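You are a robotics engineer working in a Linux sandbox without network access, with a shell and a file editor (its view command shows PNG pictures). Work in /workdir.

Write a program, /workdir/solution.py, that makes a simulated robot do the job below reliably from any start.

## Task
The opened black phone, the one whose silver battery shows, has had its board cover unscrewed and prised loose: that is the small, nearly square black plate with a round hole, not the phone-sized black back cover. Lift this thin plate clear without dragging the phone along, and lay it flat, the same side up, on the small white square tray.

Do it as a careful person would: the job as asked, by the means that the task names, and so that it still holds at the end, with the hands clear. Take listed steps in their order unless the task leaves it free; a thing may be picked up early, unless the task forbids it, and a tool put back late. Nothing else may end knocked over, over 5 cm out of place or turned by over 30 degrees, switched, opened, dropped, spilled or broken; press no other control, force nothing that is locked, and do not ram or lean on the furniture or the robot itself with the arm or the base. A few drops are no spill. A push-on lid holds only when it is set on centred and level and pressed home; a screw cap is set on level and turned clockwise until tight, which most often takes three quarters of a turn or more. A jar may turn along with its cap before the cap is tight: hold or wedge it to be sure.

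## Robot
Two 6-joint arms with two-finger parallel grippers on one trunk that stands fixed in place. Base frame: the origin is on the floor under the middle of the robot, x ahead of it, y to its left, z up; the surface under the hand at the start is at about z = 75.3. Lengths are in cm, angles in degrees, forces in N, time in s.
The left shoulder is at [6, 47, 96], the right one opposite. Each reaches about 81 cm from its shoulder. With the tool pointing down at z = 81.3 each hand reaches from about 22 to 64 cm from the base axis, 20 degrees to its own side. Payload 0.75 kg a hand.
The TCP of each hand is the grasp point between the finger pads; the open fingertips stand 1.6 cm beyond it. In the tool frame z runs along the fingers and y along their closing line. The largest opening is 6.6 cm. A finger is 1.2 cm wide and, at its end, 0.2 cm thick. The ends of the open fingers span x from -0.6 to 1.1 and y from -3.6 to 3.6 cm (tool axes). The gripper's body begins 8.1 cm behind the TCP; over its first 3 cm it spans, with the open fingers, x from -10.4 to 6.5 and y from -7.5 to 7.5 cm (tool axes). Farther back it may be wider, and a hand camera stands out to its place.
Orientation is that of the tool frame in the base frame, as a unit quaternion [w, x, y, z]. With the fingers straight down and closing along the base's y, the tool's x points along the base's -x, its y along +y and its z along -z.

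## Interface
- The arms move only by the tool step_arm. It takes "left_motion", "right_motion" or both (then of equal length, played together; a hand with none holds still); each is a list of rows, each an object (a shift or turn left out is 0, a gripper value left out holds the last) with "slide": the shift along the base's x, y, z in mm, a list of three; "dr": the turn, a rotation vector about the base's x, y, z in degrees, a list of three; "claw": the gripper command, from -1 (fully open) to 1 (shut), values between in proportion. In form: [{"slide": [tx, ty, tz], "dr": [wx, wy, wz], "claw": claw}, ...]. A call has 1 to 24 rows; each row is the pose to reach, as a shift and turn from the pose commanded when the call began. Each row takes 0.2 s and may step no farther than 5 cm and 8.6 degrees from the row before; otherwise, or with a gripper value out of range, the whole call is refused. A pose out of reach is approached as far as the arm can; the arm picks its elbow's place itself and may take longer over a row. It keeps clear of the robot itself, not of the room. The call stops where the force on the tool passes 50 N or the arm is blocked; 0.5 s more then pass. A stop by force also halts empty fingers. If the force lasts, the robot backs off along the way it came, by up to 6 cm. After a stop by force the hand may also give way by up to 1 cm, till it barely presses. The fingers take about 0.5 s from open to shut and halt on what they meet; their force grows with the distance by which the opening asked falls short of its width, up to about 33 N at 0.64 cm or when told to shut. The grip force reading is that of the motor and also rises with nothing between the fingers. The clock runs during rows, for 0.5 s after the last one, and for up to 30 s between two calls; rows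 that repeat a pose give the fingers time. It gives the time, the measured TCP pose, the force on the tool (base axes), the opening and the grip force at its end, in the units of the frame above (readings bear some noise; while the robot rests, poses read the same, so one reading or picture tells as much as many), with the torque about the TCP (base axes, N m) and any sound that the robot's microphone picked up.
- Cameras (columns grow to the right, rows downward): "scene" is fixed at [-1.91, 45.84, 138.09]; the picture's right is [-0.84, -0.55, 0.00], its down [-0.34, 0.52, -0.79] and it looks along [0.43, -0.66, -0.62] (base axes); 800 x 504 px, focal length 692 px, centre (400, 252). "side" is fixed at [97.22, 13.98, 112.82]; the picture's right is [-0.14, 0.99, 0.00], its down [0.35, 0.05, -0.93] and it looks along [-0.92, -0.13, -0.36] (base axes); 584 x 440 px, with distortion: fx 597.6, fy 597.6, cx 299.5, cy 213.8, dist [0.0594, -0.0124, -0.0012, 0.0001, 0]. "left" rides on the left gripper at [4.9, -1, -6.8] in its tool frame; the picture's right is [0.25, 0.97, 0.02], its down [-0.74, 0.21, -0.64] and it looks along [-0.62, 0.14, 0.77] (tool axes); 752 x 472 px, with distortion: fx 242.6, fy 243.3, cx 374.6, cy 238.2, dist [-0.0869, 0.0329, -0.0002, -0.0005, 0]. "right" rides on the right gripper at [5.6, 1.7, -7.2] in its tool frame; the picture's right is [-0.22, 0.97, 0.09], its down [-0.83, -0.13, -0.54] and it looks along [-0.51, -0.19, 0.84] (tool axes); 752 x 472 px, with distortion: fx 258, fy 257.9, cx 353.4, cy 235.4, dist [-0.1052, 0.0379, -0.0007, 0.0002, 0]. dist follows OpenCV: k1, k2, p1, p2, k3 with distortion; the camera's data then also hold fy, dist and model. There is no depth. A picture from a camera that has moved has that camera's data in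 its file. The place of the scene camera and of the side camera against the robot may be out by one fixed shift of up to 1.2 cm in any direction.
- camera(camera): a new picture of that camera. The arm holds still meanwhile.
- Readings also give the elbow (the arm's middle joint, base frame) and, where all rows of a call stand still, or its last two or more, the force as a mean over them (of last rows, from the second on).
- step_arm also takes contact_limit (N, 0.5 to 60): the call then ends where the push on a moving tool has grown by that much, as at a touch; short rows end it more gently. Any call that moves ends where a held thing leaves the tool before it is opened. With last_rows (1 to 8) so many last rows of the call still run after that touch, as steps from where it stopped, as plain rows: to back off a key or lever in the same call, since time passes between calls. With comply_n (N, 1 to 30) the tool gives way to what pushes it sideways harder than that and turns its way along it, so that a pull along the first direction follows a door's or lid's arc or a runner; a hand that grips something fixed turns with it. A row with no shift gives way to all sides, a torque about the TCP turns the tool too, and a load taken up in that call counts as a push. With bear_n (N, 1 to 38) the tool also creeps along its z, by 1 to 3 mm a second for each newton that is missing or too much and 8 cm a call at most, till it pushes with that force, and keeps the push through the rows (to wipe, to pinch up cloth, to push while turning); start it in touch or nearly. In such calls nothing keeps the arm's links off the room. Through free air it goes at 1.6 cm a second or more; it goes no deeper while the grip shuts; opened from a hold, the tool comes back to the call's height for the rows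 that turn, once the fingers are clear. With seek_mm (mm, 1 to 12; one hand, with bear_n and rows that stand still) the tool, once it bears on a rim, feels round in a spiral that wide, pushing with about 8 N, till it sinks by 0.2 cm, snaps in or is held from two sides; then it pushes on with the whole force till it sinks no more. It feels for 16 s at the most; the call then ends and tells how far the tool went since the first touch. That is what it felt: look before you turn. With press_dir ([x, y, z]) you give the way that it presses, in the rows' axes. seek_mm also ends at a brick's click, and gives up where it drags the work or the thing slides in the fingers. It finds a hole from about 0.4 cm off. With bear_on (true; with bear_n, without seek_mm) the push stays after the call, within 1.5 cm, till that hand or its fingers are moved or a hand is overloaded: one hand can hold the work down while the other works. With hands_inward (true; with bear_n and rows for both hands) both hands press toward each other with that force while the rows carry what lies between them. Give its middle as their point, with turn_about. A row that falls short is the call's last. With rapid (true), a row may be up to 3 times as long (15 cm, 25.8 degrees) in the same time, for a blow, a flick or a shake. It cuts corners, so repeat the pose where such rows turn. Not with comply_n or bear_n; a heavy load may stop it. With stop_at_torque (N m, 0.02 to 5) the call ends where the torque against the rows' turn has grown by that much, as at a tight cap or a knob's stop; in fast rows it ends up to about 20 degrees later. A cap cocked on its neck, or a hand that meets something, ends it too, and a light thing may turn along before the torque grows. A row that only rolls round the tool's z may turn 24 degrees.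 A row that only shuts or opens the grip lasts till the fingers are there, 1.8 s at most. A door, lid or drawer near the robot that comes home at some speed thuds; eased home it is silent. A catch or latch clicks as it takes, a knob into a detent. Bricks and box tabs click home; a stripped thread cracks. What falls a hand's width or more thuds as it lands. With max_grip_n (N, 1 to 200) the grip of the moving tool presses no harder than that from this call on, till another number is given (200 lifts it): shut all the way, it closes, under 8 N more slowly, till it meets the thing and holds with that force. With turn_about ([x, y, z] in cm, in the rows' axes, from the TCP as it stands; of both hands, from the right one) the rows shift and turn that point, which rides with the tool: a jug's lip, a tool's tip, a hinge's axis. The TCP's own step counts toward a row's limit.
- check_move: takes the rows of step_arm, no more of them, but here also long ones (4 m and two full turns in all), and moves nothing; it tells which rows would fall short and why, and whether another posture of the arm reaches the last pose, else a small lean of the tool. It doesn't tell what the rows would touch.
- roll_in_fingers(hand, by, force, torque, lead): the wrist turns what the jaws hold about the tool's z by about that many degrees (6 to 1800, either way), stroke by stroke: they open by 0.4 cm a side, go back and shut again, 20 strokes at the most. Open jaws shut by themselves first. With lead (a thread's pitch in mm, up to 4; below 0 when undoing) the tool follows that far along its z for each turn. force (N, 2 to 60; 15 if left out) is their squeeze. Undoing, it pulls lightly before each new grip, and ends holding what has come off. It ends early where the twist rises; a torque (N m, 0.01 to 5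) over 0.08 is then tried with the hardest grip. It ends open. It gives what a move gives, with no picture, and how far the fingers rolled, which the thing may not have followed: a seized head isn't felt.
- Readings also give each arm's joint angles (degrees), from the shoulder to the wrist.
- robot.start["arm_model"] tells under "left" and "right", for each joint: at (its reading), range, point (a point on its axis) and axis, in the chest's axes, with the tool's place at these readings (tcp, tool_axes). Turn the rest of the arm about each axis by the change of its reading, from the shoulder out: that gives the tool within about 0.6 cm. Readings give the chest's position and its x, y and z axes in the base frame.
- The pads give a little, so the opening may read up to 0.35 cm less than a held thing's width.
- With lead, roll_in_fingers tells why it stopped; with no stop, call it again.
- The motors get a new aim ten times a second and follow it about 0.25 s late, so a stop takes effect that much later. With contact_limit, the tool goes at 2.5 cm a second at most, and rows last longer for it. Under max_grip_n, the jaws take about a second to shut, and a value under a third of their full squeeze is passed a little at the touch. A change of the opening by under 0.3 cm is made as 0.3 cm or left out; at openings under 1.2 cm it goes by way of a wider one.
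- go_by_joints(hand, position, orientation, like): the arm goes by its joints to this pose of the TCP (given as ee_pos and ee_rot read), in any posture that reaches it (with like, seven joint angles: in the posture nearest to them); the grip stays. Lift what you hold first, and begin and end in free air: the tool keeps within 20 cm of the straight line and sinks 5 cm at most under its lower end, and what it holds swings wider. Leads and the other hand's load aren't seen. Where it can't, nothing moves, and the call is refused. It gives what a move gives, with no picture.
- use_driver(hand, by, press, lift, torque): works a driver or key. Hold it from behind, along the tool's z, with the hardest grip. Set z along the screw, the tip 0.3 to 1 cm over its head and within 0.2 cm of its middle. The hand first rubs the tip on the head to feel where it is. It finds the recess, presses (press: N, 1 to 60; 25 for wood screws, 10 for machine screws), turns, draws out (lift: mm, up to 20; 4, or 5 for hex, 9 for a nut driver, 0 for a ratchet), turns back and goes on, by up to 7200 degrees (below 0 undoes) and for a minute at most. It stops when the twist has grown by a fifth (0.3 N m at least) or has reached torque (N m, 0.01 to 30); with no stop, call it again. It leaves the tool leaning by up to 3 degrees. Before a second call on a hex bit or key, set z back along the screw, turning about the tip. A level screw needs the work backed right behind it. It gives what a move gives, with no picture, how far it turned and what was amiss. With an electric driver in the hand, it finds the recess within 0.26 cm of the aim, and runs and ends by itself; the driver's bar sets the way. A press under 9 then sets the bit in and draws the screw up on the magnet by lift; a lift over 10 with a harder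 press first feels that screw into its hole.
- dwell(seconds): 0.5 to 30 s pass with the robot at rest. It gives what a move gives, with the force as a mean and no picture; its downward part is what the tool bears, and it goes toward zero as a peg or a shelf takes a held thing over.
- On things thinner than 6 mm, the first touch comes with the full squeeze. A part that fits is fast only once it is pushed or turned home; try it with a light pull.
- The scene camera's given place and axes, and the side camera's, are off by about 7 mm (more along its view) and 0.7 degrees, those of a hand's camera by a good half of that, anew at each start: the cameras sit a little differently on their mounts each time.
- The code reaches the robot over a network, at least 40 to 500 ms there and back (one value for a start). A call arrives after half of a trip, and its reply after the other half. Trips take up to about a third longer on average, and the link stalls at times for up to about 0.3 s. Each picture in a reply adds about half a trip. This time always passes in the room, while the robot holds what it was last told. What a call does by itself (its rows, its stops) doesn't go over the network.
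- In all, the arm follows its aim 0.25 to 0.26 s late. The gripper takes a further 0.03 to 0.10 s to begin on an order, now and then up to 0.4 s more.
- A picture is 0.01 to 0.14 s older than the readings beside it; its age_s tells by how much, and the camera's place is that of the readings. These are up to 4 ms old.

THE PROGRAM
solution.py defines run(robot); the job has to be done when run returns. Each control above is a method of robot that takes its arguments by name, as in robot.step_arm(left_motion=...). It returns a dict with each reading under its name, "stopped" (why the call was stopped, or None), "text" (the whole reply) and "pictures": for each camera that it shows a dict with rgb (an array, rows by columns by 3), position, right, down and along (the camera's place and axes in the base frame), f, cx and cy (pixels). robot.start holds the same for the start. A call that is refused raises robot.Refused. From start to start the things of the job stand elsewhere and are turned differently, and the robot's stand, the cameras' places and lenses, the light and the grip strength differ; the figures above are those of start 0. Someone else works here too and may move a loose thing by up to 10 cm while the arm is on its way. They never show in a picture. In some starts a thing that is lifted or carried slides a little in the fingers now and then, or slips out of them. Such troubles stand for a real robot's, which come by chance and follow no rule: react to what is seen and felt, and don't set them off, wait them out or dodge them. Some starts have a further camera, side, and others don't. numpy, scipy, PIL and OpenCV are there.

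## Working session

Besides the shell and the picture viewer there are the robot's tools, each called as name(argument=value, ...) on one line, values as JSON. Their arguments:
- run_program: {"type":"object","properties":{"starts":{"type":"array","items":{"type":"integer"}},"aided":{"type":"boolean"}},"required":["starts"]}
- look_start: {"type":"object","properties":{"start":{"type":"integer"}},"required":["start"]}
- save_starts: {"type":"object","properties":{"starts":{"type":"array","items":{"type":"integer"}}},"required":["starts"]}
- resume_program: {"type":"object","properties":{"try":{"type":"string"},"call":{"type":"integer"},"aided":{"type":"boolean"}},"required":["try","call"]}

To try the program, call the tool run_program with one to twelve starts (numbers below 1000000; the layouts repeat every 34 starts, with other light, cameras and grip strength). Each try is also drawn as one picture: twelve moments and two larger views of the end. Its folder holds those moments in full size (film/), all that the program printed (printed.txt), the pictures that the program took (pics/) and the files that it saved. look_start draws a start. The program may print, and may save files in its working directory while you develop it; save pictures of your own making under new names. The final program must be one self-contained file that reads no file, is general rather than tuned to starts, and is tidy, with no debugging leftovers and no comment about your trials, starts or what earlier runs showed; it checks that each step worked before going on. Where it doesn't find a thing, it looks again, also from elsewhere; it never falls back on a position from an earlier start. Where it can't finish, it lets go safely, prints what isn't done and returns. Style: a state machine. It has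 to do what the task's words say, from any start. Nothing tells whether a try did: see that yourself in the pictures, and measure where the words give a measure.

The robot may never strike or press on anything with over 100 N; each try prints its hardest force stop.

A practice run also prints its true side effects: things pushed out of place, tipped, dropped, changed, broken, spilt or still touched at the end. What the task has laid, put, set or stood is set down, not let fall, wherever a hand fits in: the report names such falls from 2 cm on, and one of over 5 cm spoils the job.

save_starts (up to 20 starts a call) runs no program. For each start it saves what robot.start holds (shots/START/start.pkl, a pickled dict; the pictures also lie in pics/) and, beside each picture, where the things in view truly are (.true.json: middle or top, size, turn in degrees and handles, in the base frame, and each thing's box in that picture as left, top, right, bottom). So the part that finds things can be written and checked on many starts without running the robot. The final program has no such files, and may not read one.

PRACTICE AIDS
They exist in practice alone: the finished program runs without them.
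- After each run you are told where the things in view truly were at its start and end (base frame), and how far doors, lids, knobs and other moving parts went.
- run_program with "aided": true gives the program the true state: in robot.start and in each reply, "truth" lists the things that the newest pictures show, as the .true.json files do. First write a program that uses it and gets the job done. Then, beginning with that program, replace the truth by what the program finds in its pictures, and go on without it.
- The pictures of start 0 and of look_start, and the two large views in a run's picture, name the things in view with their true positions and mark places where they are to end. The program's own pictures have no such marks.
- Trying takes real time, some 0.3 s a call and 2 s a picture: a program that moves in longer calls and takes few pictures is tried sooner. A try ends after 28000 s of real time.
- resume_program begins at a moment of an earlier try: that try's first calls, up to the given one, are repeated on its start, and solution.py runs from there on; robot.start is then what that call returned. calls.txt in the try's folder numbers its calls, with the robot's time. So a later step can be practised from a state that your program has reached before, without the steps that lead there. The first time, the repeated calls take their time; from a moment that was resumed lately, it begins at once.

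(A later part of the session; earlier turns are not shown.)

```bash
cd /workdir && cat src/a_head.py src/b_vision.py src/c_find.py
```

```text
"""Lift the loose board cover off the opened phone and lay it on the white tray.

The plate is pinched across its short side with the very ends of the fingers.
The arm's readings are too coarse for that, so every fine move is steered by the
hand camera, which sees fingertips, plate, battery and tray in the same picture.
The hand leans about its closing line as far as the arm's reach demands.

Lengths are in cm and angles in degrees. A pose is a 4 x 4 matrix.
"""
import collections
import contextlib
import itertools

import cv2
import numpy as np
from numpy.linalg import inv, norm
from scipy.ndimage import map_coordinates, maximum_filter
from scipy.optimize import least_squares
from scipy.spatial.transform import Rotation

UP = np.array([0.0, 0.0, 1.0])
DESK_GUESS = 75.3                 # only where the search begins; the cameras measure the height
PLATE_SIZE = (6.72, 5.25)
PLATE_THICKNESS = 0.12
LABEL_SIZE = (5.2, 6.05)          # the silver face of the battery
LABEL_BESIDE_PLATE = (-0.5, -6.19)
TRAY_SIZE = (7.8, 8.9)
RIDGE_HEIGHT = 0.2                # of the four low ridges on the tray
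SEAT_HEIGHT = 0.85                # of the plate on the phone, over the desk
CLUTTER_HEIGHT = 10.0             # of what may stand at the back of the desk
WORKSPACE_MIDDLE = (42, 0)
WORKSPACE = (32, 100)             # half sizes of the searched part of the desk

# What shows on the plate's upper face, in the plate's frame (the battery lies toward -y):
# x, y, z, half size, and shapes (x offset, y offset, width, height or None if round, brightness).
SCREW_HOLE = [(0, 0, 0.38, None, 0.45), (0, 0, 0.22, None, 0.1)]
MARKS = [
    (-0.12, -1.36, 0.02, 0.8, [(0, 0, 1.27, None, 1), (-0.66, 0, 0.2, 0.45, 1),
                               (0.03, 0, 0.52, 0.48, 0.25), (0.03, -0.07, 0.48, 0.32, 0.85)]),
    (-2.075, -1.24, 0.04, 0.33, [(0, 0, 0.41, 0.32, 0.9)]),
    (-1.515, -1.515, 0.04, 0.48, [(0, 0, 0.35, 0.76, 0.65)]),
    (-2.18, 2.23, 0.02, 0.36, [(x, 0, 0.15, 0.41, 0.8) for x in (-0.12, 0.12)]),
    (1.91, 2.23, 0.02, 0.45, [(x, 0, 0.15, 0.41, 0.8) for x in (-0.25, 0, 0.25)]),
    (0.275, 1.57, 0.0, 0.25, [(0, 0, 0.2, None, 0.7)]),
    (0.76, -2.215, 0.0, 0.3, [(0, 0.09, 0.15, 0.17, 0.5), (0, -0.07, 0.3, 0.17, 0.5)]),
    (-2.06, 0.77, 0.055, 0.48, [(0, 0, 0.82, None, 0.1), (0, 0, 0.6, None, 0.38)]),
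    (-2.06, -0.32, 0.055, 0.38, [(0, 0, 0.62, None, 0.1), (0, 0, 0.47, None, 0.42)]),
    (-2.80, 2.265, 0.0, 0.28, SCREW_HOLE),
    (0.37, 2.265, 0.0, 0.28, SCREW_HOLE),
    (2.755, 2.265, 0.0, 0.28, SCREW_HOLE),
    (2.76, 0.43, 0.0, 0.28, SCREW_HOLE),
    (2.96, -2.30, 0.0, 0.28, SCREW_HOLE),
    (0.18, -2.30, 0.0, 0.28, SCREW_HOLE),
    (-2.99, -2.30, 0.0, 0.28, SCREW_HOLE),
    (-3.0, 0.43, 0.0, 0.28, SCREW_HOLE),
]
RING = np.array(MARKS[0][:2])
BLACK = 0.22

TIP_X = (0.88, -0.18)             # the corners of a fingertip, in the tool frame
TIP_Z = 1.6
# The outer corners of the hand's body, in the tool frame.
HAND = [(x, side * y, z) for side in (-1, 1) for x, y, z in
        [(-8.7, 2.2, -10), (-10.4, 2.2, -12.2), (-2.7, 7.5, -8.1), (2.7, 7.5, -8.1), (-3, 5, -5), (6.5, 3, -6.5)]]
DECK_FRONT, DECK_TOP = 17.5, 84.6  # the slab that the arms stand on
REACH = 58.7                      # from shoulder to wrist, with the elbow still bent
# Joint angles run: base, shoulder, elbow, forearm, wrist, hand.
SHOULDER = np.eye(6)[1]
PARKED = np.array([0, -17, 110, 0, 87, 0])

OPEN_TO_TAKE, PINCH, OPEN_TO_LEAVE = 5.75, 4.7, 5.7   # openings of the jaws
RECESS = 2.74                     # where a fingertip fits between the plate and the phone's rim
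PINCH_FORCE = 10
CARRY_HEIGHT = 2.6                # over the desk
HOVER = 0.6                       # the height at which a landing is lined up
MAX_VISITS = 20                   # to any one state


# ---------------------------------------------------------------- geometry

def frame(rotation=np.eye(3), origin=(0, 0, 0)):
    pose = np.eye(4)
    pose[:3, :3], pose[:3, 3] = rotation, origin
    return pose


def turn(vector):
    return Rotation.from_rotvec(vector, degrees=True).as_matrix()


def turn_vector(rotation):
    return Rotation.from_matrix(rotation[:3, :3]).as_rotvec(degrees=True)


def flat(x, y, z=0.0, yaw=0.0):
    return frame(turn(UP * yaw), (x, y, z))


def apply(pose, points):
    return np.asarray(points, float) @ pose[:3, :3].T + pose[:3, 3]


def unit(vectors):
    return vectors / norm(vectors, axis=-1, keepdims=True)


def yaw_of(pose):
    return np.degrees(np.arctan2(pose[1, 0], pose[0, 0]))


def tilt_of(pose):
    return np.degrees(np.arccos(np.clip(pose[2, 2], -1, 1)))


def apart(one, other):
    return norm((one - other)[:2, 3])


def wrap(angle, period=360.0):
    return (angle + period / 2) % period - period / 2


def grid(half_x, half_y, per_cm):
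    """Points of the plane z = 0, rows along y and columns along x."""
    nx, ny = round(half_x * per_cm), round(half_y * per_cm)
    x, y = np.meshgrid(np.arange(-nx, nx + 1), np.arange(-ny, ny + 1))
    return np.stack([x, y, 0 * x], -1) / per_cm


# ---------------------------------------------------------------- vision

def blur(image, sigma):
    return cv2.GaussianBlur(np.float32(image), (0, 0), sigma)


def sample(image, pixels):
    """The image at these (column, row) places; NaN outside it."""
    return map_coordinates(image, [pixels[..., 1], pixels[..., 0]], order=1, cval=np.nan)


def peaks(score, spacing, count):
    """(row, column) of the highest local maxima."""
    spots = np.argwhere((score == maximum_filter(score, spacing)) & (score > 0))
    return spots[np.argsort(-score[tuple(spots.T)])[:count]]


class View:
    """One picture and its camera, which stands at `pose` or else where the picture says."""

    def __init__(self, picture, pose=None):
        self.grey = np.float32(picture["rgb"]).mean(2)
        axes = Rotation.from_matrix(np.transpose([picture["right"], picture["down"], picture["along"]]))
        self.pose = frame(axes.as_matrix(), picture["position"]) if pose is None else pose
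        self.focal = np.array([picture["f"], picture.get("fy", picture["f"])])
        self.centre = np.array([picture["cx"], picture["cy"]]) - 0.5
        self.distortion = picture.get("dist", (0, 0, 0, 0, 0))

    def pixels(self, points):
        seen = apply(inv(self.pose), points)
        depth = np.maximum(seen[..., 2], 1e-3)
        x, y = seen[..., 0] / depth, seen[..., 1] / depth
        k1, k2, p1, p2, k3 = self.distortion
        r2 = x * x + y * y
        radial = 1 + r2 * (k1 + r2 * (k2 + r2 * k3))
        bent = np.stack([x * radial + 2 * p1 * x * y + p2 * (r2 + 2 * x * x),
                         y * radial + p1 * (r2 + 2 * y * y) + 2 * p2 * x * y], -1)
        in_lens = r2 < 2 * np.sum((self.centre / self.focal) ** 2)
        return np.where(in_lens[..., None], bent * self.focal + self.centre, -99.0)

    def pixels_per_cm(self, point):
        return self.focal[0] / max(apply(inv(self.pose), point)[2], 3.0)

    def hide(self, polygon):
        """Mark what lies within these pixels as unseen."""
        cv2.fillPoly(self.grey, [np.int32(np.rint(polygon))], np.nan)

    def top_view(self, plane, half_x, half_y, per_cm):
        """The picture redrawn as seen square on to a plane; NaN where it shows nothing."""
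        shrink = self.pixels_per_cm(plane[:3, 3]) / per_cm
        smooth = blur(self.grey, np.clip(0.4 * shrink, 0.3, 2.0))
        return sample(smooth, self.pixels(apply(plane, grid(half_x, half_y, per_cm))))


def draw_plate(points, on_phone=False):
    """How bright the plate, and the battery beside it, are at points of the plate's frame."""
    shapes = [(x + dx, y + dy, *rest) for x, y, _, _, parts in MARKS for dx, dy, *rest in parts]
    if on_phone:
        shapes.append((*LABEL_BESIDE_PLATE, *LABEL_SIZE, 1))
    image = np.full(points.shape[:-1], BLACK, np.float32)
    pixel = points[0, 1, 0] - points[0, 0, 0]
    for x, y, width, height, brightness in shapes:
        dx, dy = abs(points[..., 0] - x), abs(points[..., 1] - y)
        inside = width / 2 - np.hypot(dx, dy) if height is None else np.minimum(width / 2 - dx, height / 2 - dy)
        image += np.clip(0.5 + inside / pixel, 0, 1) * (brightness - image)
    return image


def search_plate(view, plane, reach, on_phone):
    """Rough poses of the plate within reach of the plane's origin, as (score, pose, scale), best first."""
    per_cm, reach = 8, np.broadcast_to(reach, 2)
    top = view.top_view(plane, *reach, per_cm)
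    filled = np.nan_to_num(top, nan=255.0)
    radius = norm(grid(1.2, 1.2, per_cm), axis=-1)
    ring, around = [cv2.filter2D(filled, -1, np.float32(mask / mask.sum()))
                    for mask in (radius < 0.55, (radius > 0.85) & (radius < 1.2))]
    points = grid(3.1, 3.9, per_cm) + (0, -1.5, 0) if on_phone else grid(3.1, 2.45, per_cm)
    pattern = blur(draw_plate(points, on_phone), 1.5)[::2, ::2].ravel()
    offsets = (points[::2, ::2, :2] - RING).reshape(-1, 2)
    candidates = list(itertools.product(range(0, 360, 5), (0.9, 1.0, 1.1)))
    spread = np.array([offsets @ turn(UP * yaw)[:2, :2].T * size * per_cm for yaw, size in candidates])
    smooth, found = blur(top, 1.1), []
    for row, column in peaks((ring - 1.4 * around) / (ring + 30), 9, 25):
        seen = sample(smooth, spread + (column, row))
        shown = np.isfinite(seen)
        count = shown.sum(1, keepdims=True) + 1e-6
        a, b = [(v - (v * shown).sum(1, keepdims=True) / count) * shown for v in (np.nan_to_num(seen), pattern)]
        score = (a * b).sum(1) / (norm(a, axis=1) * norm(b, axis=1) + 1e-6) * (shown.mean(1) > 0.9)
        yaw, size = candidates[score.argmax()]
        pose = plane @ flat(*np.array([column, row]) / per_cm - reach, 0, yaw)
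        found.append((score.max(), pose @ flat(*-RING), size))
    return sorted(found, key=lambda item: -item[0])


def solve_pose(pose, misfit, slack=4.0):
    """The pose near `pose` with the least pixel misfit that is level to within about `slack` degrees."""
    def moved(change):
        return pose @ frame(turn(10 * change[3:]), change[:3])

    def residuals(change):
        candidate = moved(change)
        error = misfit(candidate).ravel()
        softened = np.sign(error) * np.sqrt(np.log1p((error / 0.4) ** 2))
        return np.r_[softened, np.degrees(np.cross(candidate[:3, 2], UP)) / slack, change[:3] / (5, 5, 1)]

    return moved(least_squares(residuals, np.zeros(6), max_nfev=40).x)


def fit_plate(view, pose):
    """The plate's exact pose from the marks on its face, or None if too few of them match."""
    per_cm, half = 30, 4.5
    drawing = draw_plate(grid(half, half, per_cm))
    for play in (15, 7, 4):
        sharpness = view.pixels_per_cm(pose[:3, 3])
        pattern = blur(drawing, 0.9 * per_cm / sharpness)
        top = np.nan_to_num(view.top_view(pose, half, half, per_cm))
        marks, seen = [], []
        for x, y, z, size, _ in MARKS:
            column, row, n = round((x + half) * per_cm), round((y + half) * per_cm), round(size * per_cm)
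            match = cv2.matchTemplate(
                top[row - n - play:row + n + play + 1, column - n - play:column + n + play + 1],
                pattern[row - n:row + n + 1, column - n:column + n + 1], cv2.TM_CCOEFF_NORMED)
            _, best, _, (i, j) = cv2.minMaxLoc(match)
            if best > 0.6 and 0 < i < 2 * play and 0 < j < 2 * play:
                di, dj = [(c - a) / (2 * (2 * b - a - c) + 1e-9)
                          for a, b, c in (match[j, i - 1:i + 2], match[j - 1:j + 2, i])]
                marks.append((x, y, z))
                seen.append((x + (i + di - play) / per_cm, y + (j + dj - play) / per_cm, 0))
        if len(marks) < 6:
            return None
        seen = view.pixels(apply(pose, seen))
        pose = solve_pose(pose, lambda candidate: view.pixels(apply(candidate, marks)) - seen)
    agreeing = norm(view.pixels(apply(pose, marks)) - seen, axis=1) < 1.2
    fit_plate.info = (marks, seen, agreeing)  #DBG
    return pose if agreeing.sum() >= 7 else None


def search_rectangle(view, plane, reach, size):
    """Rough poses of a bright, even rectangle on a darker ground, as (score, pose), best first."""
    per_cm, reach = 3, np.broadcast_to(reach, 2) + 6
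    top = view.top_view(plane, *reach, per_cm)
    shown, top = np.float32(np.isfinite(top)), np.nan_to_num(top)

    def total(image, mask):
        return cv2.filter2D(image, -1, np.float32(mask / mask.sum()), borderType=cv2.BORDER_CONSTANT)

    points = grid(7.5, 7.5, per_cm)
    yaws, scores = range(0, 180, 9), []
    for yaw in yaws:
        beyond = np.max(abs(points @ turn(UP * yaw))[..., :2] - np.array(size) / 2, axis=-1)
        face, rim, border = beyond < -0.3, (beyond > -0.9) & (beyond < -0.2), (beyond > 0.2) & (beyond < 0.9)
        shares = [total(shown, mask) + 1e-3 for mask in (face, rim, border)]
        mean, inner, outer = [total(top, mask) / share for mask, share in zip((face, rim, border), shares)]
        uneven = np.sqrt(np.maximum(total(top * top, face) / shares[0] - mean * mean, 0))
        scores.append((inner - outer - 0.7 * uneven) / (mean + 40) * np.clip(2 * np.min(shares, 0), 0, 1))
    best, which = np.max(scores, 0), np.argmax(scores, 0)
    return [(best[row, column], plane @ flat(*np.array([column, row]) / per_cm - reach, 0, yaws[which[row, column]]))
            for row, column in peaks(best, 4 * per_cm, 5)]


def find_edges(view, image, points, outward, play, either_way=False):
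    """The sharpest fall in brightness within `play` cm of each point, going outward.

    Gives its pixel, the unit direction of the search in the picture, and the brightness before and after it.
    """
    start = view.pixels(points)
    way = view.pixels(points + 0.01 * outward) - start + 1e-9
    limit = np.clip(norm(way, axis=1) * 100 * play, 2.5, 30)
    way, steps = unit(way), np.arange(-33, 33.01, 0.25)
    profile = sample(image, start[:, None] + steps[:, None] * way[:, None])
    fall = np.nan_to_num(np.roll(profile, 3, 1) - np.roll(profile, -3, 1))
    fall = abs(fall) if either_way else fall
    index = np.where(abs(steps) <= limit[:, None], fall, -1e9).argmax(1)
    rows = np.arange(len(start))
    near = index[:, None] + np.arange(-6, 7)
    weight = np.maximum(fall[rows[:, None], near] - 0.5 * fall[rows, index][:, None], 1e-6)
    offset = (weight * steps[near]).sum(1) / weight.sum(1)
    before, after = np.nan_to_num([profile[rows, index - 9], profile[rows, index + 9]])
    return start + offset[:, None] * way, before * (after > 0), after * (before > 0)


def across(view, points, along):
    """Unit normals, in the picture, of the lines that run through the points in these directions."""
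    way = unit(view.pixels(points + 0.01 * along) - view.pixels(points) + 1e-9)
    return np.stack([way[:, 1], -way[:, 0]], -1)


def fit_rectangle(view, pose, size, plays):
    """The exact pose of a bright rectangle, and for each side the shares that match and that are in view."""
    outward = np.repeat([[1.0, 0, 0], [-1, 0, 0], [0, 1, 0], [0, -1, 0]], 24, axis=0)
    along = np.cross(UP, outward)
    outline = (outward + along * np.tile(np.linspace(-0.86, 0.86, 24), 4)[:, None]) * (*size, 0) / 2
    image = blur(view.grey, 0.6)
    for play in plays:
        points = apply(pose, outline)
        edge, inner, outer = find_edges(view, image, points, outward @ pose[:3, :3].T, play)
        normal = across(view, points, along @ pose[:3, :3].T)
        bright = np.percentile(inner, 85)
        clear = (inner > np.minimum(1.3 * outer + 10, (outer + 255) / 2)) & (inner > 0.55 * bright)
        if clear.sum() < 20:
            return pose, np.zeros(4), np.ones(4)

        def misfit(candidate):
            return ((view.pixels(apply(candidate, outline)) - edge) * normal).sum(1) * clear

        pose = solve_pose(pose, misfit)
    return pose, (clear & (abs(misfit(pose)) < 0.8)).reshape(4, -1).mean(1), (inner > 0).reshape(4, -1).mean(1)


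def finger_outline(opening):
    """Points on the outline of both fingers' ends and its direction there, in the tool frame."""
    points, along = [], []
    for side in (-1, 1):
        near, far = [np.array([x, side * opening / 2, TIP_Z]) for x in TIP_X]
        for corner, way, steps in ((near, far - near, np.linspace(0.2, 0.8, 12)),
                                   (far, (-0.327, 0.084 * side, -1), np.linspace(0.25, 3, 20)),
                                   (near, (0.172, 0.515 * side, -1), np.linspace(0.2, 1.5, 16))):
            points += [corner + step * np.array(way) for step in steps]
            along += [way] * len(steps)
    return np.array(points), unit(np.array(along))


def search_fingers(camera, images, points, normal):
    """The shift, in the tool frame, that best lays the outline of both fingers on edges in the images."""
    sight = unit((0, 0, TIP_Z) - camera.pose[:3, 3])
    aside = unit(np.cross((0, 1, 0), sight))
    sheet = grid(1.5, 1.5, 20).reshape(-1, 3) @ np.array([aside, np.cross(sight, aside), sight])
    slopes, found = [np.gradient(image) for image in images], []
    for depth in np.arange(-3.6, 3.61, 0.15):
        shifts, score = sheet + depth * sight, 0
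        places = np.rint(camera.pixels(points + shifts[:, None])).astype(int)
        columns, rows = np.moveaxis(np.clip(places, 0, np.array(camera.grey.shape[::-1]) - 1), -1, 0)
        for down, right in slopes:
            down, right = down[rows, columns], right[rows, columns]
            step = abs(right * normal[:, 0] + down * normal[:, 1])
            score = score + step / (step + 2 * abs(right * normal[:, 1] - down * normal[:, 0]) + 2)
        score = score.reshape(len(shifts), 2, -1).mean(2).prod(1)
        found.append((score.max(), shifts[score.argmax()]))
    return max(found, key=lambda item: item[0])[1]


def fit_fingers(views, opening):
    """Where the fingers show against where they are read, as a pose in the tool frame, or None.

    The views are of one hand camera, in the tool frame, with the jaws at the same opening.
    """
    points, along = finger_outline(opening)
    camera, images = views[0], [blur(view.grey, 0.9) for view in views]
    normal = across(camera, points, along)
    shift = search_fingers(camera, images, points[::2], normal[::2])
    rough = points + shift
    sideways = unit(np.cross(along, rough - camera.pose[:3, 3]))
    edge, before, after = map(np.array, zip(*[find_edges(camera, image, rough, sideways, 0.08, True)
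                                              for image in images]))
    clear = abs(before - after) > 8

    def offset(change):
        return frame(turn(change[3:]), change[:3])

    def misfit(change):
        return ((camera.pixels(apply(offset(change), points)) - edge) * normal).sum(-1) * clear

    change = least_squares(lambda c: np.r_[misfit(c).ravel(), 2 * c[3:]], np.r_[shift, 0, 0, 0],
                           loss="soft_l1", f_scale=0.4).x
    shown = (clear & (abs(misfit(change)) < 0.8)).any(0).reshape(2, -1).mean(1)
    fit_fingers.info = (change, shown)  #DBG
    return offset(change) if shown.min() > 0.7 else None


def hide_fingers(view, tool, opening):
    points, _ = finger_outline(opening)
    for pixels in view.pixels(apply(tool, points)).reshape(2, -1, 2):
        far, near = pixels[12:32], pixels[32:]
        view.hide([edge[0] + share * (edge[-1] - edge[0])
                   for edge, share in ((near, 20), (near, -0.2), (far, -0.1), (far, 20))])


def hide_plate(view, plate):
    corners = np.array([(1, 1, 0), (1, -1, 0), (-1, -1, 0), (-1, 1, 0)]) * (*PLATE_SIZE, 0) * 0.51
    view.hide(view.pixels(apply(plate, corners)))


def find_plate(view, plane, reach):
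    """The plate's exact pose in a close view, or None."""
    eye = view.pose[:3, 3]
    for on_phone in (False, True):
        for score, pose, size in search_plate(view, plane, reach, on_phone)[:3]:
            if score > 0.55:
                pose = fit_plate(view, frame(pose[:3, :3], eye + (pose[:3, 3] - eye) / size))
                if pose is not None:
                    return pose
    return None


def follow_plate(view, guess):
    """The plate's exact pose, at or near where it is expected, or None."""
    pose = fit_plate(view, guess)
    return find_plate(view, guess, 14) if pose is None else pose


def find_label(view, seat):
    """The pose of the battery's face beside the plate's seat, or None if it isn't there."""
    guess = seat @ flat(*LABEL_BESIDE_PLATE, -PLATE_THICKNESS)
    pose, matching, shown = fit_rectangle(view, guess, LABEL_SIZE, (0.6, 0.25, 0.1))
    return pose if matching.sum() > max(1.2, 0.6 * shown.sum()) else None


def rate_tray(view, guess, last):
    """How much like the tray the thing near the guess is (0 if unlike), and its exact pose.

    Three of its sides must show, or two that meet if it stands about where it was last seen.
    """
    pose, matching, shown = fit_rectangle(view, guess, TRAY_SIZE, (1.0, 0.4, 0.15))
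    sides = (matching > 0.1).reshape(2, 2).sum(1)
    unmoved = apart(pose, last) < 2.5 and abs(wrap(yaw_of(pose) - yaw_of(last), 180)) < 8
    seen, expected = [norm(p[:3, 3] - view.pose[:3, 3]) for p in (pose, guess)]
    wrong_size = abs(seen - expected) / (0.06 * expected + 1.5)
    share = matching.sum() / shown.sum()
    if (sides.min() == 0 or sides.sum() + unmoved < 3 or matching.sum() < 1.2 - 0.3 * unmoved
            or share < 0.72 or wrong_size > 1 or tilt_of(pose) > 9):
        return 0, pose
    return share + 0.05 * (matching.sum() + unmoved) - 0.2 * wrong_size - tilt_of(pose) / 50, pose


def find_tray(view, plane, reach):
    """The tray's pose within reach of the plane's origin, or None."""
    guesses = [plane] + [pose for score, pose in search_rectangle(view, plane, reach, TRAY_SIZE) if score > 0.1]
    rating, pose = max((rate_tray(view, guess @ flat(0, 0, 0, yaw), plane) for guess in guesses for yaw in (0, 90)),
                       key=lambda item: item[0])
    find_tray.info = rating  #DBG
    return pose if rating > 0.72 else None
```

```bash
cd /workdir && cat src/d_arm.py src/e_plan.py
```

```text
# ---------------------------------------------------------------- the arms

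class Blocked(Exception):
    """A move was cut short."""


class Arm:
    """One arm: its kinematics, its camera, its latest readings and its moves.

    Friction makes the shoulder stand still for several degrees of command whenever it
    reverses, while the other joints follow at once. So moves are made by joints, and
    the shoulder alone takes the hand into and out of touch.
    """

    JOINTS = [0, 1, 3, 4, 5, 6]

    def __init__(self, robot, name):
        self.robot, self.name = robot, name
        model = robot.start["arm_model"][name]
        chest = frame(np.transpose(robot.start["chest axes"]), robot.start["chest position"])
        self.home = np.array(model["at"])[self.JOINTS]
        self.limits = np.array(model["range"])[self.JOINTS]
        self.pivots = apply(chest, model["point"])[self.JOINTS]
        self.axes = unit(np.array(model["axis"])[self.JOINTS] @ chest[:3, :3].T)
        self.mirror = np.sign(self.axes[0, 2])
        self.home_pose = chest @ frame(np.transpose(model["tool_axes"]), model["tcp"])
        self.shoulder, self.wrist = self.pivots[1], apply(inv(self.home_pose), self.pivots[4])
        self.full_opening = robot.start[name + "_grip_width"]
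        self.skew = np.eye(4)             # how the hand is truly turned against its reading
        self.rising = None                # whether the shoulder last turned upward, if that is known
        self.strain = 0.0                 # how far it has been told to go on down without following
        self.read(robot.start)
        self.finger_pictures = [robot.start["pictures"][name]]
        self.mount = self.eye = inv(self.pose) @ View(self.finger_pictures[0]).pose
        self.calibrated = False

    def read(self, reply):
        w, *xyz = reply[self.name + "_ee_rot"]
        self.pose = frame(Rotation.from_quat([*xyz, w]).as_matrix(), reply[self.name + "_ee_pos"]) @ self.skew
        self.joints = np.array(reply[self.name + "_joint angles"])[self.JOINTS]
        self.opening = reply[self.name + "_grip_width"]
        self.reply = reply  #DBG

    def look(self):
        return View(take_picture(self.robot, self.name), self.pose @ self.eye)

    def look_and_calibrate(self):
        """Look, and place the camera against the fingers that it shows. The jaws must be fully open."""
        self.finger_pictures = self.finger_pictures[-2:] + [take_picture(self.robot, self.name)]
        offset = fit_fingers([View(picture, self.mount) for picture in self.finger_pictures], self.full_opening)
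        log("fingers", *fit_fingers.info)  #DBG
        if offset is not None:
            self.eye, self.calibrated = inv(offset) @ self.mount, True
        return View(self.finger_pictures[-1], self.pose @ self.eye)

    def level_by(self, seen):
        """Correct the hand's tilt by a thing just seen that lies flat; gives that thing's corrected pose."""
        righting = Rotation.align_vectors([UP], [seen[:3, 2]])[0].as_rotvec(degrees=True)
        before, change = self.pose, frame(turn(righting @ self.pose[:3, :3]))
        self.skew, self.pose = self.skew @ change, self.pose @ change
        return self.pose @ inv(before) @ seen

    def forward(self, joints, held=np.eye(4)):
        """The pose of the tool, or of a frame that rides with it, and its Jacobian per degree."""
        chain, axes, pivots = np.eye(4), [], []
        for rotation, axis, pivot in zip(turn(self.axes * (joints - self.home)[:, None]), self.axes, self.pivots):
            axes.append(chain[:3, :3] @ axis)
            pivots.append(apply(chain, pivot))
            chain = chain @ frame(rotation, pivot - rotation @ pivot)
        pose = chain @ self.home_pose @ self.skew @ held
        return pose, np.vstack([np.radians(np.cross(axes, pose[:3, 3] - np.array(pivots))).T, np.transpose(axes)])

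    def inverse(self, pose, joints):
        """The joint angles for this pose that lie nearest to the given ones, or None."""
        weight = np.array([1, 1, 1, 0.35, 0.35, 0.35])
        for _ in range(60):
            reached, jacobian = self.forward(joints)
            error = weight * np.r_[pose[:3, 3] - reached[:3, 3], turn_vector(pose @ inv(reached))]
            if norm(error) < 0.02:
                return joints
            step = np.linalg.lstsq(np.vstack([weight[:, None] * jacobian, 0.012 * np.eye(6)]),
                                   np.r_[error, np.zeros(6)], rcond=None)[0]
            joints = joints + step * min(1, 20 / abs(step).max())
        return None

    def stretch(self, pose):
        """From the shoulder to the wrist, with the tool at this pose."""
        return apply(pose @ inv(self.skew), self.wrist) - self.shoulder

    def drawn_in(self, pose):
        """The pose shifted level toward the shoulder, if need be, so that the elbow stays bent."""
        x, y, z = self.stretch(pose)
        share = min(np.sqrt(REACH ** 2 - z ** 2) / np.hypot(x, y) - 1, 0)
        return flat(share * x, share * y) @ pose

    def reach(self, pose):
        """By about how many cm this pose lies beyond easy reach, and its joint angles (or None).

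        A stretched elbow, a straight wrist, a joint near its limit and the deck near the hand all count.
        """
        stretch, corners = self.stretch(pose), apply(pose, HAND)
        off_deck = np.maximum(corners[:, 0] - DECK_FRONT, corners[:, 2] - DECK_TOP).min()
        excess = max(norm(stretch) - REACH, np.interp(off_deck, (0, 0.5, 3, 5), (2, 0.6, 0, -2)))
        if excess > 1.3:
            return excess, None
        seed = np.array([self.mirror * np.degrees(np.arctan2(stretch[1], stretch[0])), 35, 80, 0, 50, 0])
        seed[5] = self.mirror * yaw_of(inv(self.forward(seed)[0]) @ pose)
        joints = self.inverse(pose, seed)
        if joints is None:
            return np.inf, None
        joints, margin = wrap(joints), np.array([5, 2, 5, 5, 5, 10])
        room = np.ptp(self.limits, axis=1) / 2 - abs(joints - self.limits.mean(1))
        return max(excess, (15 - joints[4]) / 5, *(1 - room / margin) / 0.7), joints

    def posture(self, pose):
        """The joint angles for this pose, or None if it is out of reach."""
        excess, joints = self.reach(pose)
        return joints if excess < 1.3 else None

    def play(self, rows, **options):
        reply = self.robot.step_arm(**{self.name + "_motion": rows}, **options)
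        self.read(reply)
        if norm(reply[self.name + "_contact_force"]) > 18: log("force", reply[self.name + "_contact_force"], self.pose[2, 3])  #DBG
        if reply["stopped"]:
            self.rising = None
            raise Blocked(reply["stopped"])

    def jaws(self, opening):
        claw = float(np.clip(1 - 2 * opening / self.full_opening, -1, 1))
        self.play([{"claw": claw}] * 6, max_grip_n=PINCH_FORCE)

    def swing(self, change, pace=2.0):
        """Turn the joints evenly by these angles, `pace` degrees a row, and let the arm settle."""
        count, shoulder = int(norm(change) / pace) + 1, self.joints[1]
        poses = [self.forward(self.joints + change * min(row / count, 1))[0] for row in range(count + 2)]
        for first in range(0, count, 23):
            origin = poses[first]
            self.play([{"slide": (10 * (pose[:3, 3] - origin[:3, 3])).tolist(),
                        "dr": turn_vector(pose @ inv(origin)).tolist()} for pose in poses[first + 1:first + 24]])
        if change[1]:
            stalled = self.rising is False and change[1] > 0 and self.joints[1] - shoulder < 0.4 * change[1]
            self.strain = stalled * (self.strain + shoulder + change[1] - self.joints[1])
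            if self.strain * self.lever() > 2:
                raise Blocked("the hand bears on something")

    def lever(self):
        """How far a degree of the shoulder lowers the hand."""
        return -self.forward(self.joints)[1][2, 1]

    def sink(self, depth):
        self.swing(SHOULDER * depth / self.lever(), 0.7)

    def wind(self, rising):
        """Take up the shoulder's slack, upward or downward, until the hand just begins to move."""
        way, height, shoulder = (1 if rising else -1), self.pose[2, 3], self.joints[1]
        t0 = self.reply["clock"]  #DBG
        for step in [] if self.rising == rising else [1.0] + [0.5] * 14:
            self.swing(-way * step * SHOULDER, 1.1)
            if way * (self.pose[2, 3] - height) > (0.2 if way * (shoulder - self.joints[1]) > 0.15 else 0.8):
                break
        if self.rising != rising: log("wind", rising, round(self.reply["clock"] - t0, 1), self.pose[2, 3] - height)  #DBG
        self.rising = rising

    def rise(self, height):
        """Raise the hand by the shoulder alone until it has truly moved by about this much."""
        goal = self.pose[2, 3] + height
        self.wind(True)
        for _ in range(10):
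            if self.pose[2, 3] < goal - 0.3:
                self.sink(min(0.8 * (self.pose[2, 3] - goal), -0.5))

    def go(self, joints, pace=2.5):
        """Go to these joint angles without sagging or riding up on the way."""
        if abs(joints[1] - self.joints[1]) > 0.6:
            self.wind(joints[1] < self.joints[1])
        change = joints - self.joints
        change[1] *= self.rising == (change[1] < 0)
        self.swing(change, pace)

    def correction(self, held, target):
        """How to bring a frame that rides with the tool onto a target near it.

        Gives its height over the target, the error (shift and turn, in its own axes) that would be left
        after coming down by the shoulder alone, and the joint changes that leave none. Roll and the
        place along the closing line count most; the elbow is spared where they allow.
        """
        offset = inv(self.pose @ held) @ target
        error = np.r_[offset[:3, 3], turn_vector(offset)]
        pose, jacobian = self.forward(self.joints, held)
        jacobian = np.kron(np.eye(2), pose[:3, :3].T) @ jacobian
        weight = 1 / np.array([0.2, 0.03, 0.03, 0.1, 1.0, 0.4])
        change = np.linalg.lstsq(np.vstack([weight[:, None] * jacobian, np.diag([0, 0, 0.5, 0.2, 0.2, 0.2])]),
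                                 np.r_[weight * error, np.zeros(6)], rcond=None)[0]
        return -error[2], error - jacobian[:, 1] * error[2] / jacobian[2, 1], change

    def land(self, held, locate, tolerance, press):
        """Steer by the camera until a frame on the tool rests on its target; gives the error left.

        The hand is corrected just over the target until it would land within the tolerance. Then the
        shoulder alone takes it down, and on by `press` cm (less with a short lever) after the touch.
        """
        gap, pressed, sinking, step = np.inf, 0, False, 0.35
        for attempt in range(40):
            self.wind(False)
            before, (gap, miss, change) = gap, self.correction(held, locate())
            log("land" if sinking else "hover", gap, miss[[0, 1, 3, 4, 5]], self.reply[self.name + "_contact_force"][2])  #DBG
            pressed = pressed + step if sinking and before - gap < 0.08 else 0
            if pressed >= (press * min(self.lever(), 1) ** 2 if gap < 0.25 else 1.0):
                return miss
            on_course = np.all(abs(miss) < np.array(tolerance) * max(1 + 0.5 * sinking, attempt / 12))
            sinking = (on_course and gap < HOVER + 0.4) or (sinking and gap < 0.25)
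            room = change[1] * self.lever()
            if sinking:
                self.sink(step)
            elif room < 0.15:
                self.rise(HOVER + 0.6 - room)
            else:
                change[1] = 0.8 * max(room - HOVER, 0) / self.lever()
                self.swing(change, 1.0)
        raise Blocked("the hand doesn't settle")

    def lower(self):
        """Lower the hand where it is until the readings show it at rest."""
        with contextlib.suppress(Blocked):
            self.wind(False)
            for _ in range(30):
                self.sink(0.4)
                if self.strain * self.lever() > 0.45:
                    break

    def park(self):
        """Fold the arm away in front of its shoulder."""
        if self.pose[2, 3] < DESK_GUESS + 12:
            self.rise(DESK_GUESS + 14 - self.pose[2, 3])
        if norm(PARKED - self.joints) > 10:
            self.go(PARKED)


def take_picture(robot, camera):
    return robot.camera(camera=camera)["pictures"][camera]


# ---------------------------------------------------------------- planning

class Grip:
    """A way to pinch the plate: from which end, and with how much lean away from the camera."""

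    def __init__(self, end, lean):
        self.end, self.lean = end, lean
        rotation = turn(UP * end) @ np.diag([1.0, -1, -1]) @ turn((0, lean, 0))
        lowest = (np.interp(lean, (-6, 6), TIP_X), 0, TIP_Z)
        self.tool = frame(rotation, -rotation @ lowest - PLATE_THICKNESS * UP)   # in the plate's frame

    def lookout(self, arm, plate):
        """Joint angles from which the hand's camera has a plate at this pose in plain view, or None."""
        for lean in (25, 12, 0):
            joints = arm.posture(plate @ Grip(self.end, max(self.lean, lean)).tool @ flat(2.5, 0, -10))
            if joints is not None:
                return joints
        return None


Laying = collections.namedtuple("Laying", "cost plate on_tray")


def awkwardness(excess):
    """The cost of working near the edge of easy reach, where the arm is hard to steer."""
    return np.interp(excess, (-2, -1, 0, 1), (0, 0.7, 3, 16))


class Desk:
    """What is known of the desk, and the plans that follow from it."""

    def __init__(self, arms):
        self.arms = arms
        self.height = DESK_GUESS
        self.tray = None
        self.seat = None                  # where the plate lies or lay on the phone
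        self.bumps = []                   # tool poses in which the hand met something
        self.rests = 0                    # how often the plate was laid down on the way

    def hazard(self, tool):
        """The cost of reaching low over the back of the desk, where other things stand, or of a bump again."""
        corners = apply(tool, HAND)
        behind = corners[:, 0] - max(self.seat[0, 3] + 8, self.tray[0, 3] + 1)
        aside = norm((corners - apply(tool, (0, 0, TIP_Z)))[:, :2], axis=1) - 7.5
        depth = np.min([behind, aside, 2 * (self.height + CLUTTER_HEIGHT - corners[:, 2])], axis=0).max()
        again = sum(apart(tool, bump) < 5 and norm(turn_vector(tool @ inv(bump))) < 25 for bump in self.bumps)
        return 4 * max(depth, 0) + 10 * again

    def passage(self, arm, start, end):
        """The cost of carrying between two postures: turning, and stretching or reaching over things midway."""
        first, last = arm.forward(start)[0], arm.forward(end)[0]
        twist = arm.forward((start + end) / 2)[1][5] @ (end - start)
        twist += wrap(yaw_of(last @ inv(first)) - twist)
        worst = 0
        for share in (0.3, 0.5, 0.7):
            x, y, _ = first[:3, 3] + share * (last - first)[:3, 3]
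            tool = flat(x, y, self.height + CARRY_HEIGHT + TIP_Z, share * twist) @ frame(first[:3, :3])
            worst = max(worst, self.hazard(tool) + 2 * max(norm(arm.stretch(tool)) - REACH, 0))
        return abs(twist / 100) ** 3 + worst

    def layings(self):
        """The ways in which the plate may be laid down.

        On the tray it is to span the low ridges, best square to them: down between them the fingers
        would have no room to open. For a new grip it may first lie on the bare desk between phone and
        tray, turned so that the arm on the tray's side takes it easily.
        """
        for skew, end in itertools.product((0, 20, -20, 40, -40, 60, -60), (0, 180)):
            plate = self.tray @ flat(0, 0, RIDGE_HEIGHT + PLATE_THICKNESS, skew + end)
            yield Laying((skew != 0) + abs(skew) / 40, plate, True)
        tray = self.tray[:3, 3]
        shoulder = min((arm.shoulder for arm in self.arms), key=lambda point: norm(point - tray))
        for distance, along in itertools.product(range(11, 30, 3), (0, 4, 8)):
            way = apply(self.seat, (0, -along, 0)) - tray
            place = tray + distance * unit(way)
            if distance < norm(way) and abs(apply(inv(self.seat), place)[0]) > 8.5:
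                bearing = np.degrees(np.arctan2(shoulder[1] - place[1], shoulder[0] - place[0]))
                for skew, end in itertools.product((35, -35, 60, -60, 90), (0, 180)):
                    cost = 4 + 20 * self.rests + distance / 5 + along / 8 + abs(skew) / 35
                    yield Laying(cost, flat(*place[:2], self.height + PLATE_THICKNESS, bearing + skew + end), False)

    def plan_laying(self, arm, grip, taken, now, limit=np.inf):
        """The best laying that costs less than the limit, or None.

        The joint angles are those at which the plate was taken and those at which it is held now.
        """
        best = None
        for cost, plate, on_tray in self.layings():
            if cost < limit:
                excess, there = arm.reach(plate @ grip.tool)
                if excess < 1:
                    cost += self.hazard(plate @ grip.tool) + self.passage(arm, taken, there) + norm(there - now) / 60
                    cost += awkwardness(excess)
                    if cost < limit:
                        limit, best = cost, Laying(cost, plate, on_tray)
        return best

    def plan_taking(self, plate, favourite):
        """The arm and grip that serve best for both taking and laying, or None."""
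        best, limit = None, np.inf
        for lean, arm, end in itertools.product(range(0, 46, 3), self.arms, (0, 180)):
            grip = Grip(end, lean)
            cost = (lean / 15) ** 2 + 3 * ((arm, end) != favourite) + self.hazard(plate @ grip.tool)
            if cost < limit:
                excess, joints = arm.reach(plate @ grip.tool)
                if excess < 0.7 and grip.lookout(arm, plate) is not None:
                    cost += awkwardness(excess)
                    laying = self.plan_laying(arm, grip, joints, joints, limit - cost)
                    if laying:
                        best, limit = (arm, grip), cost + laying.cost
        return best
```

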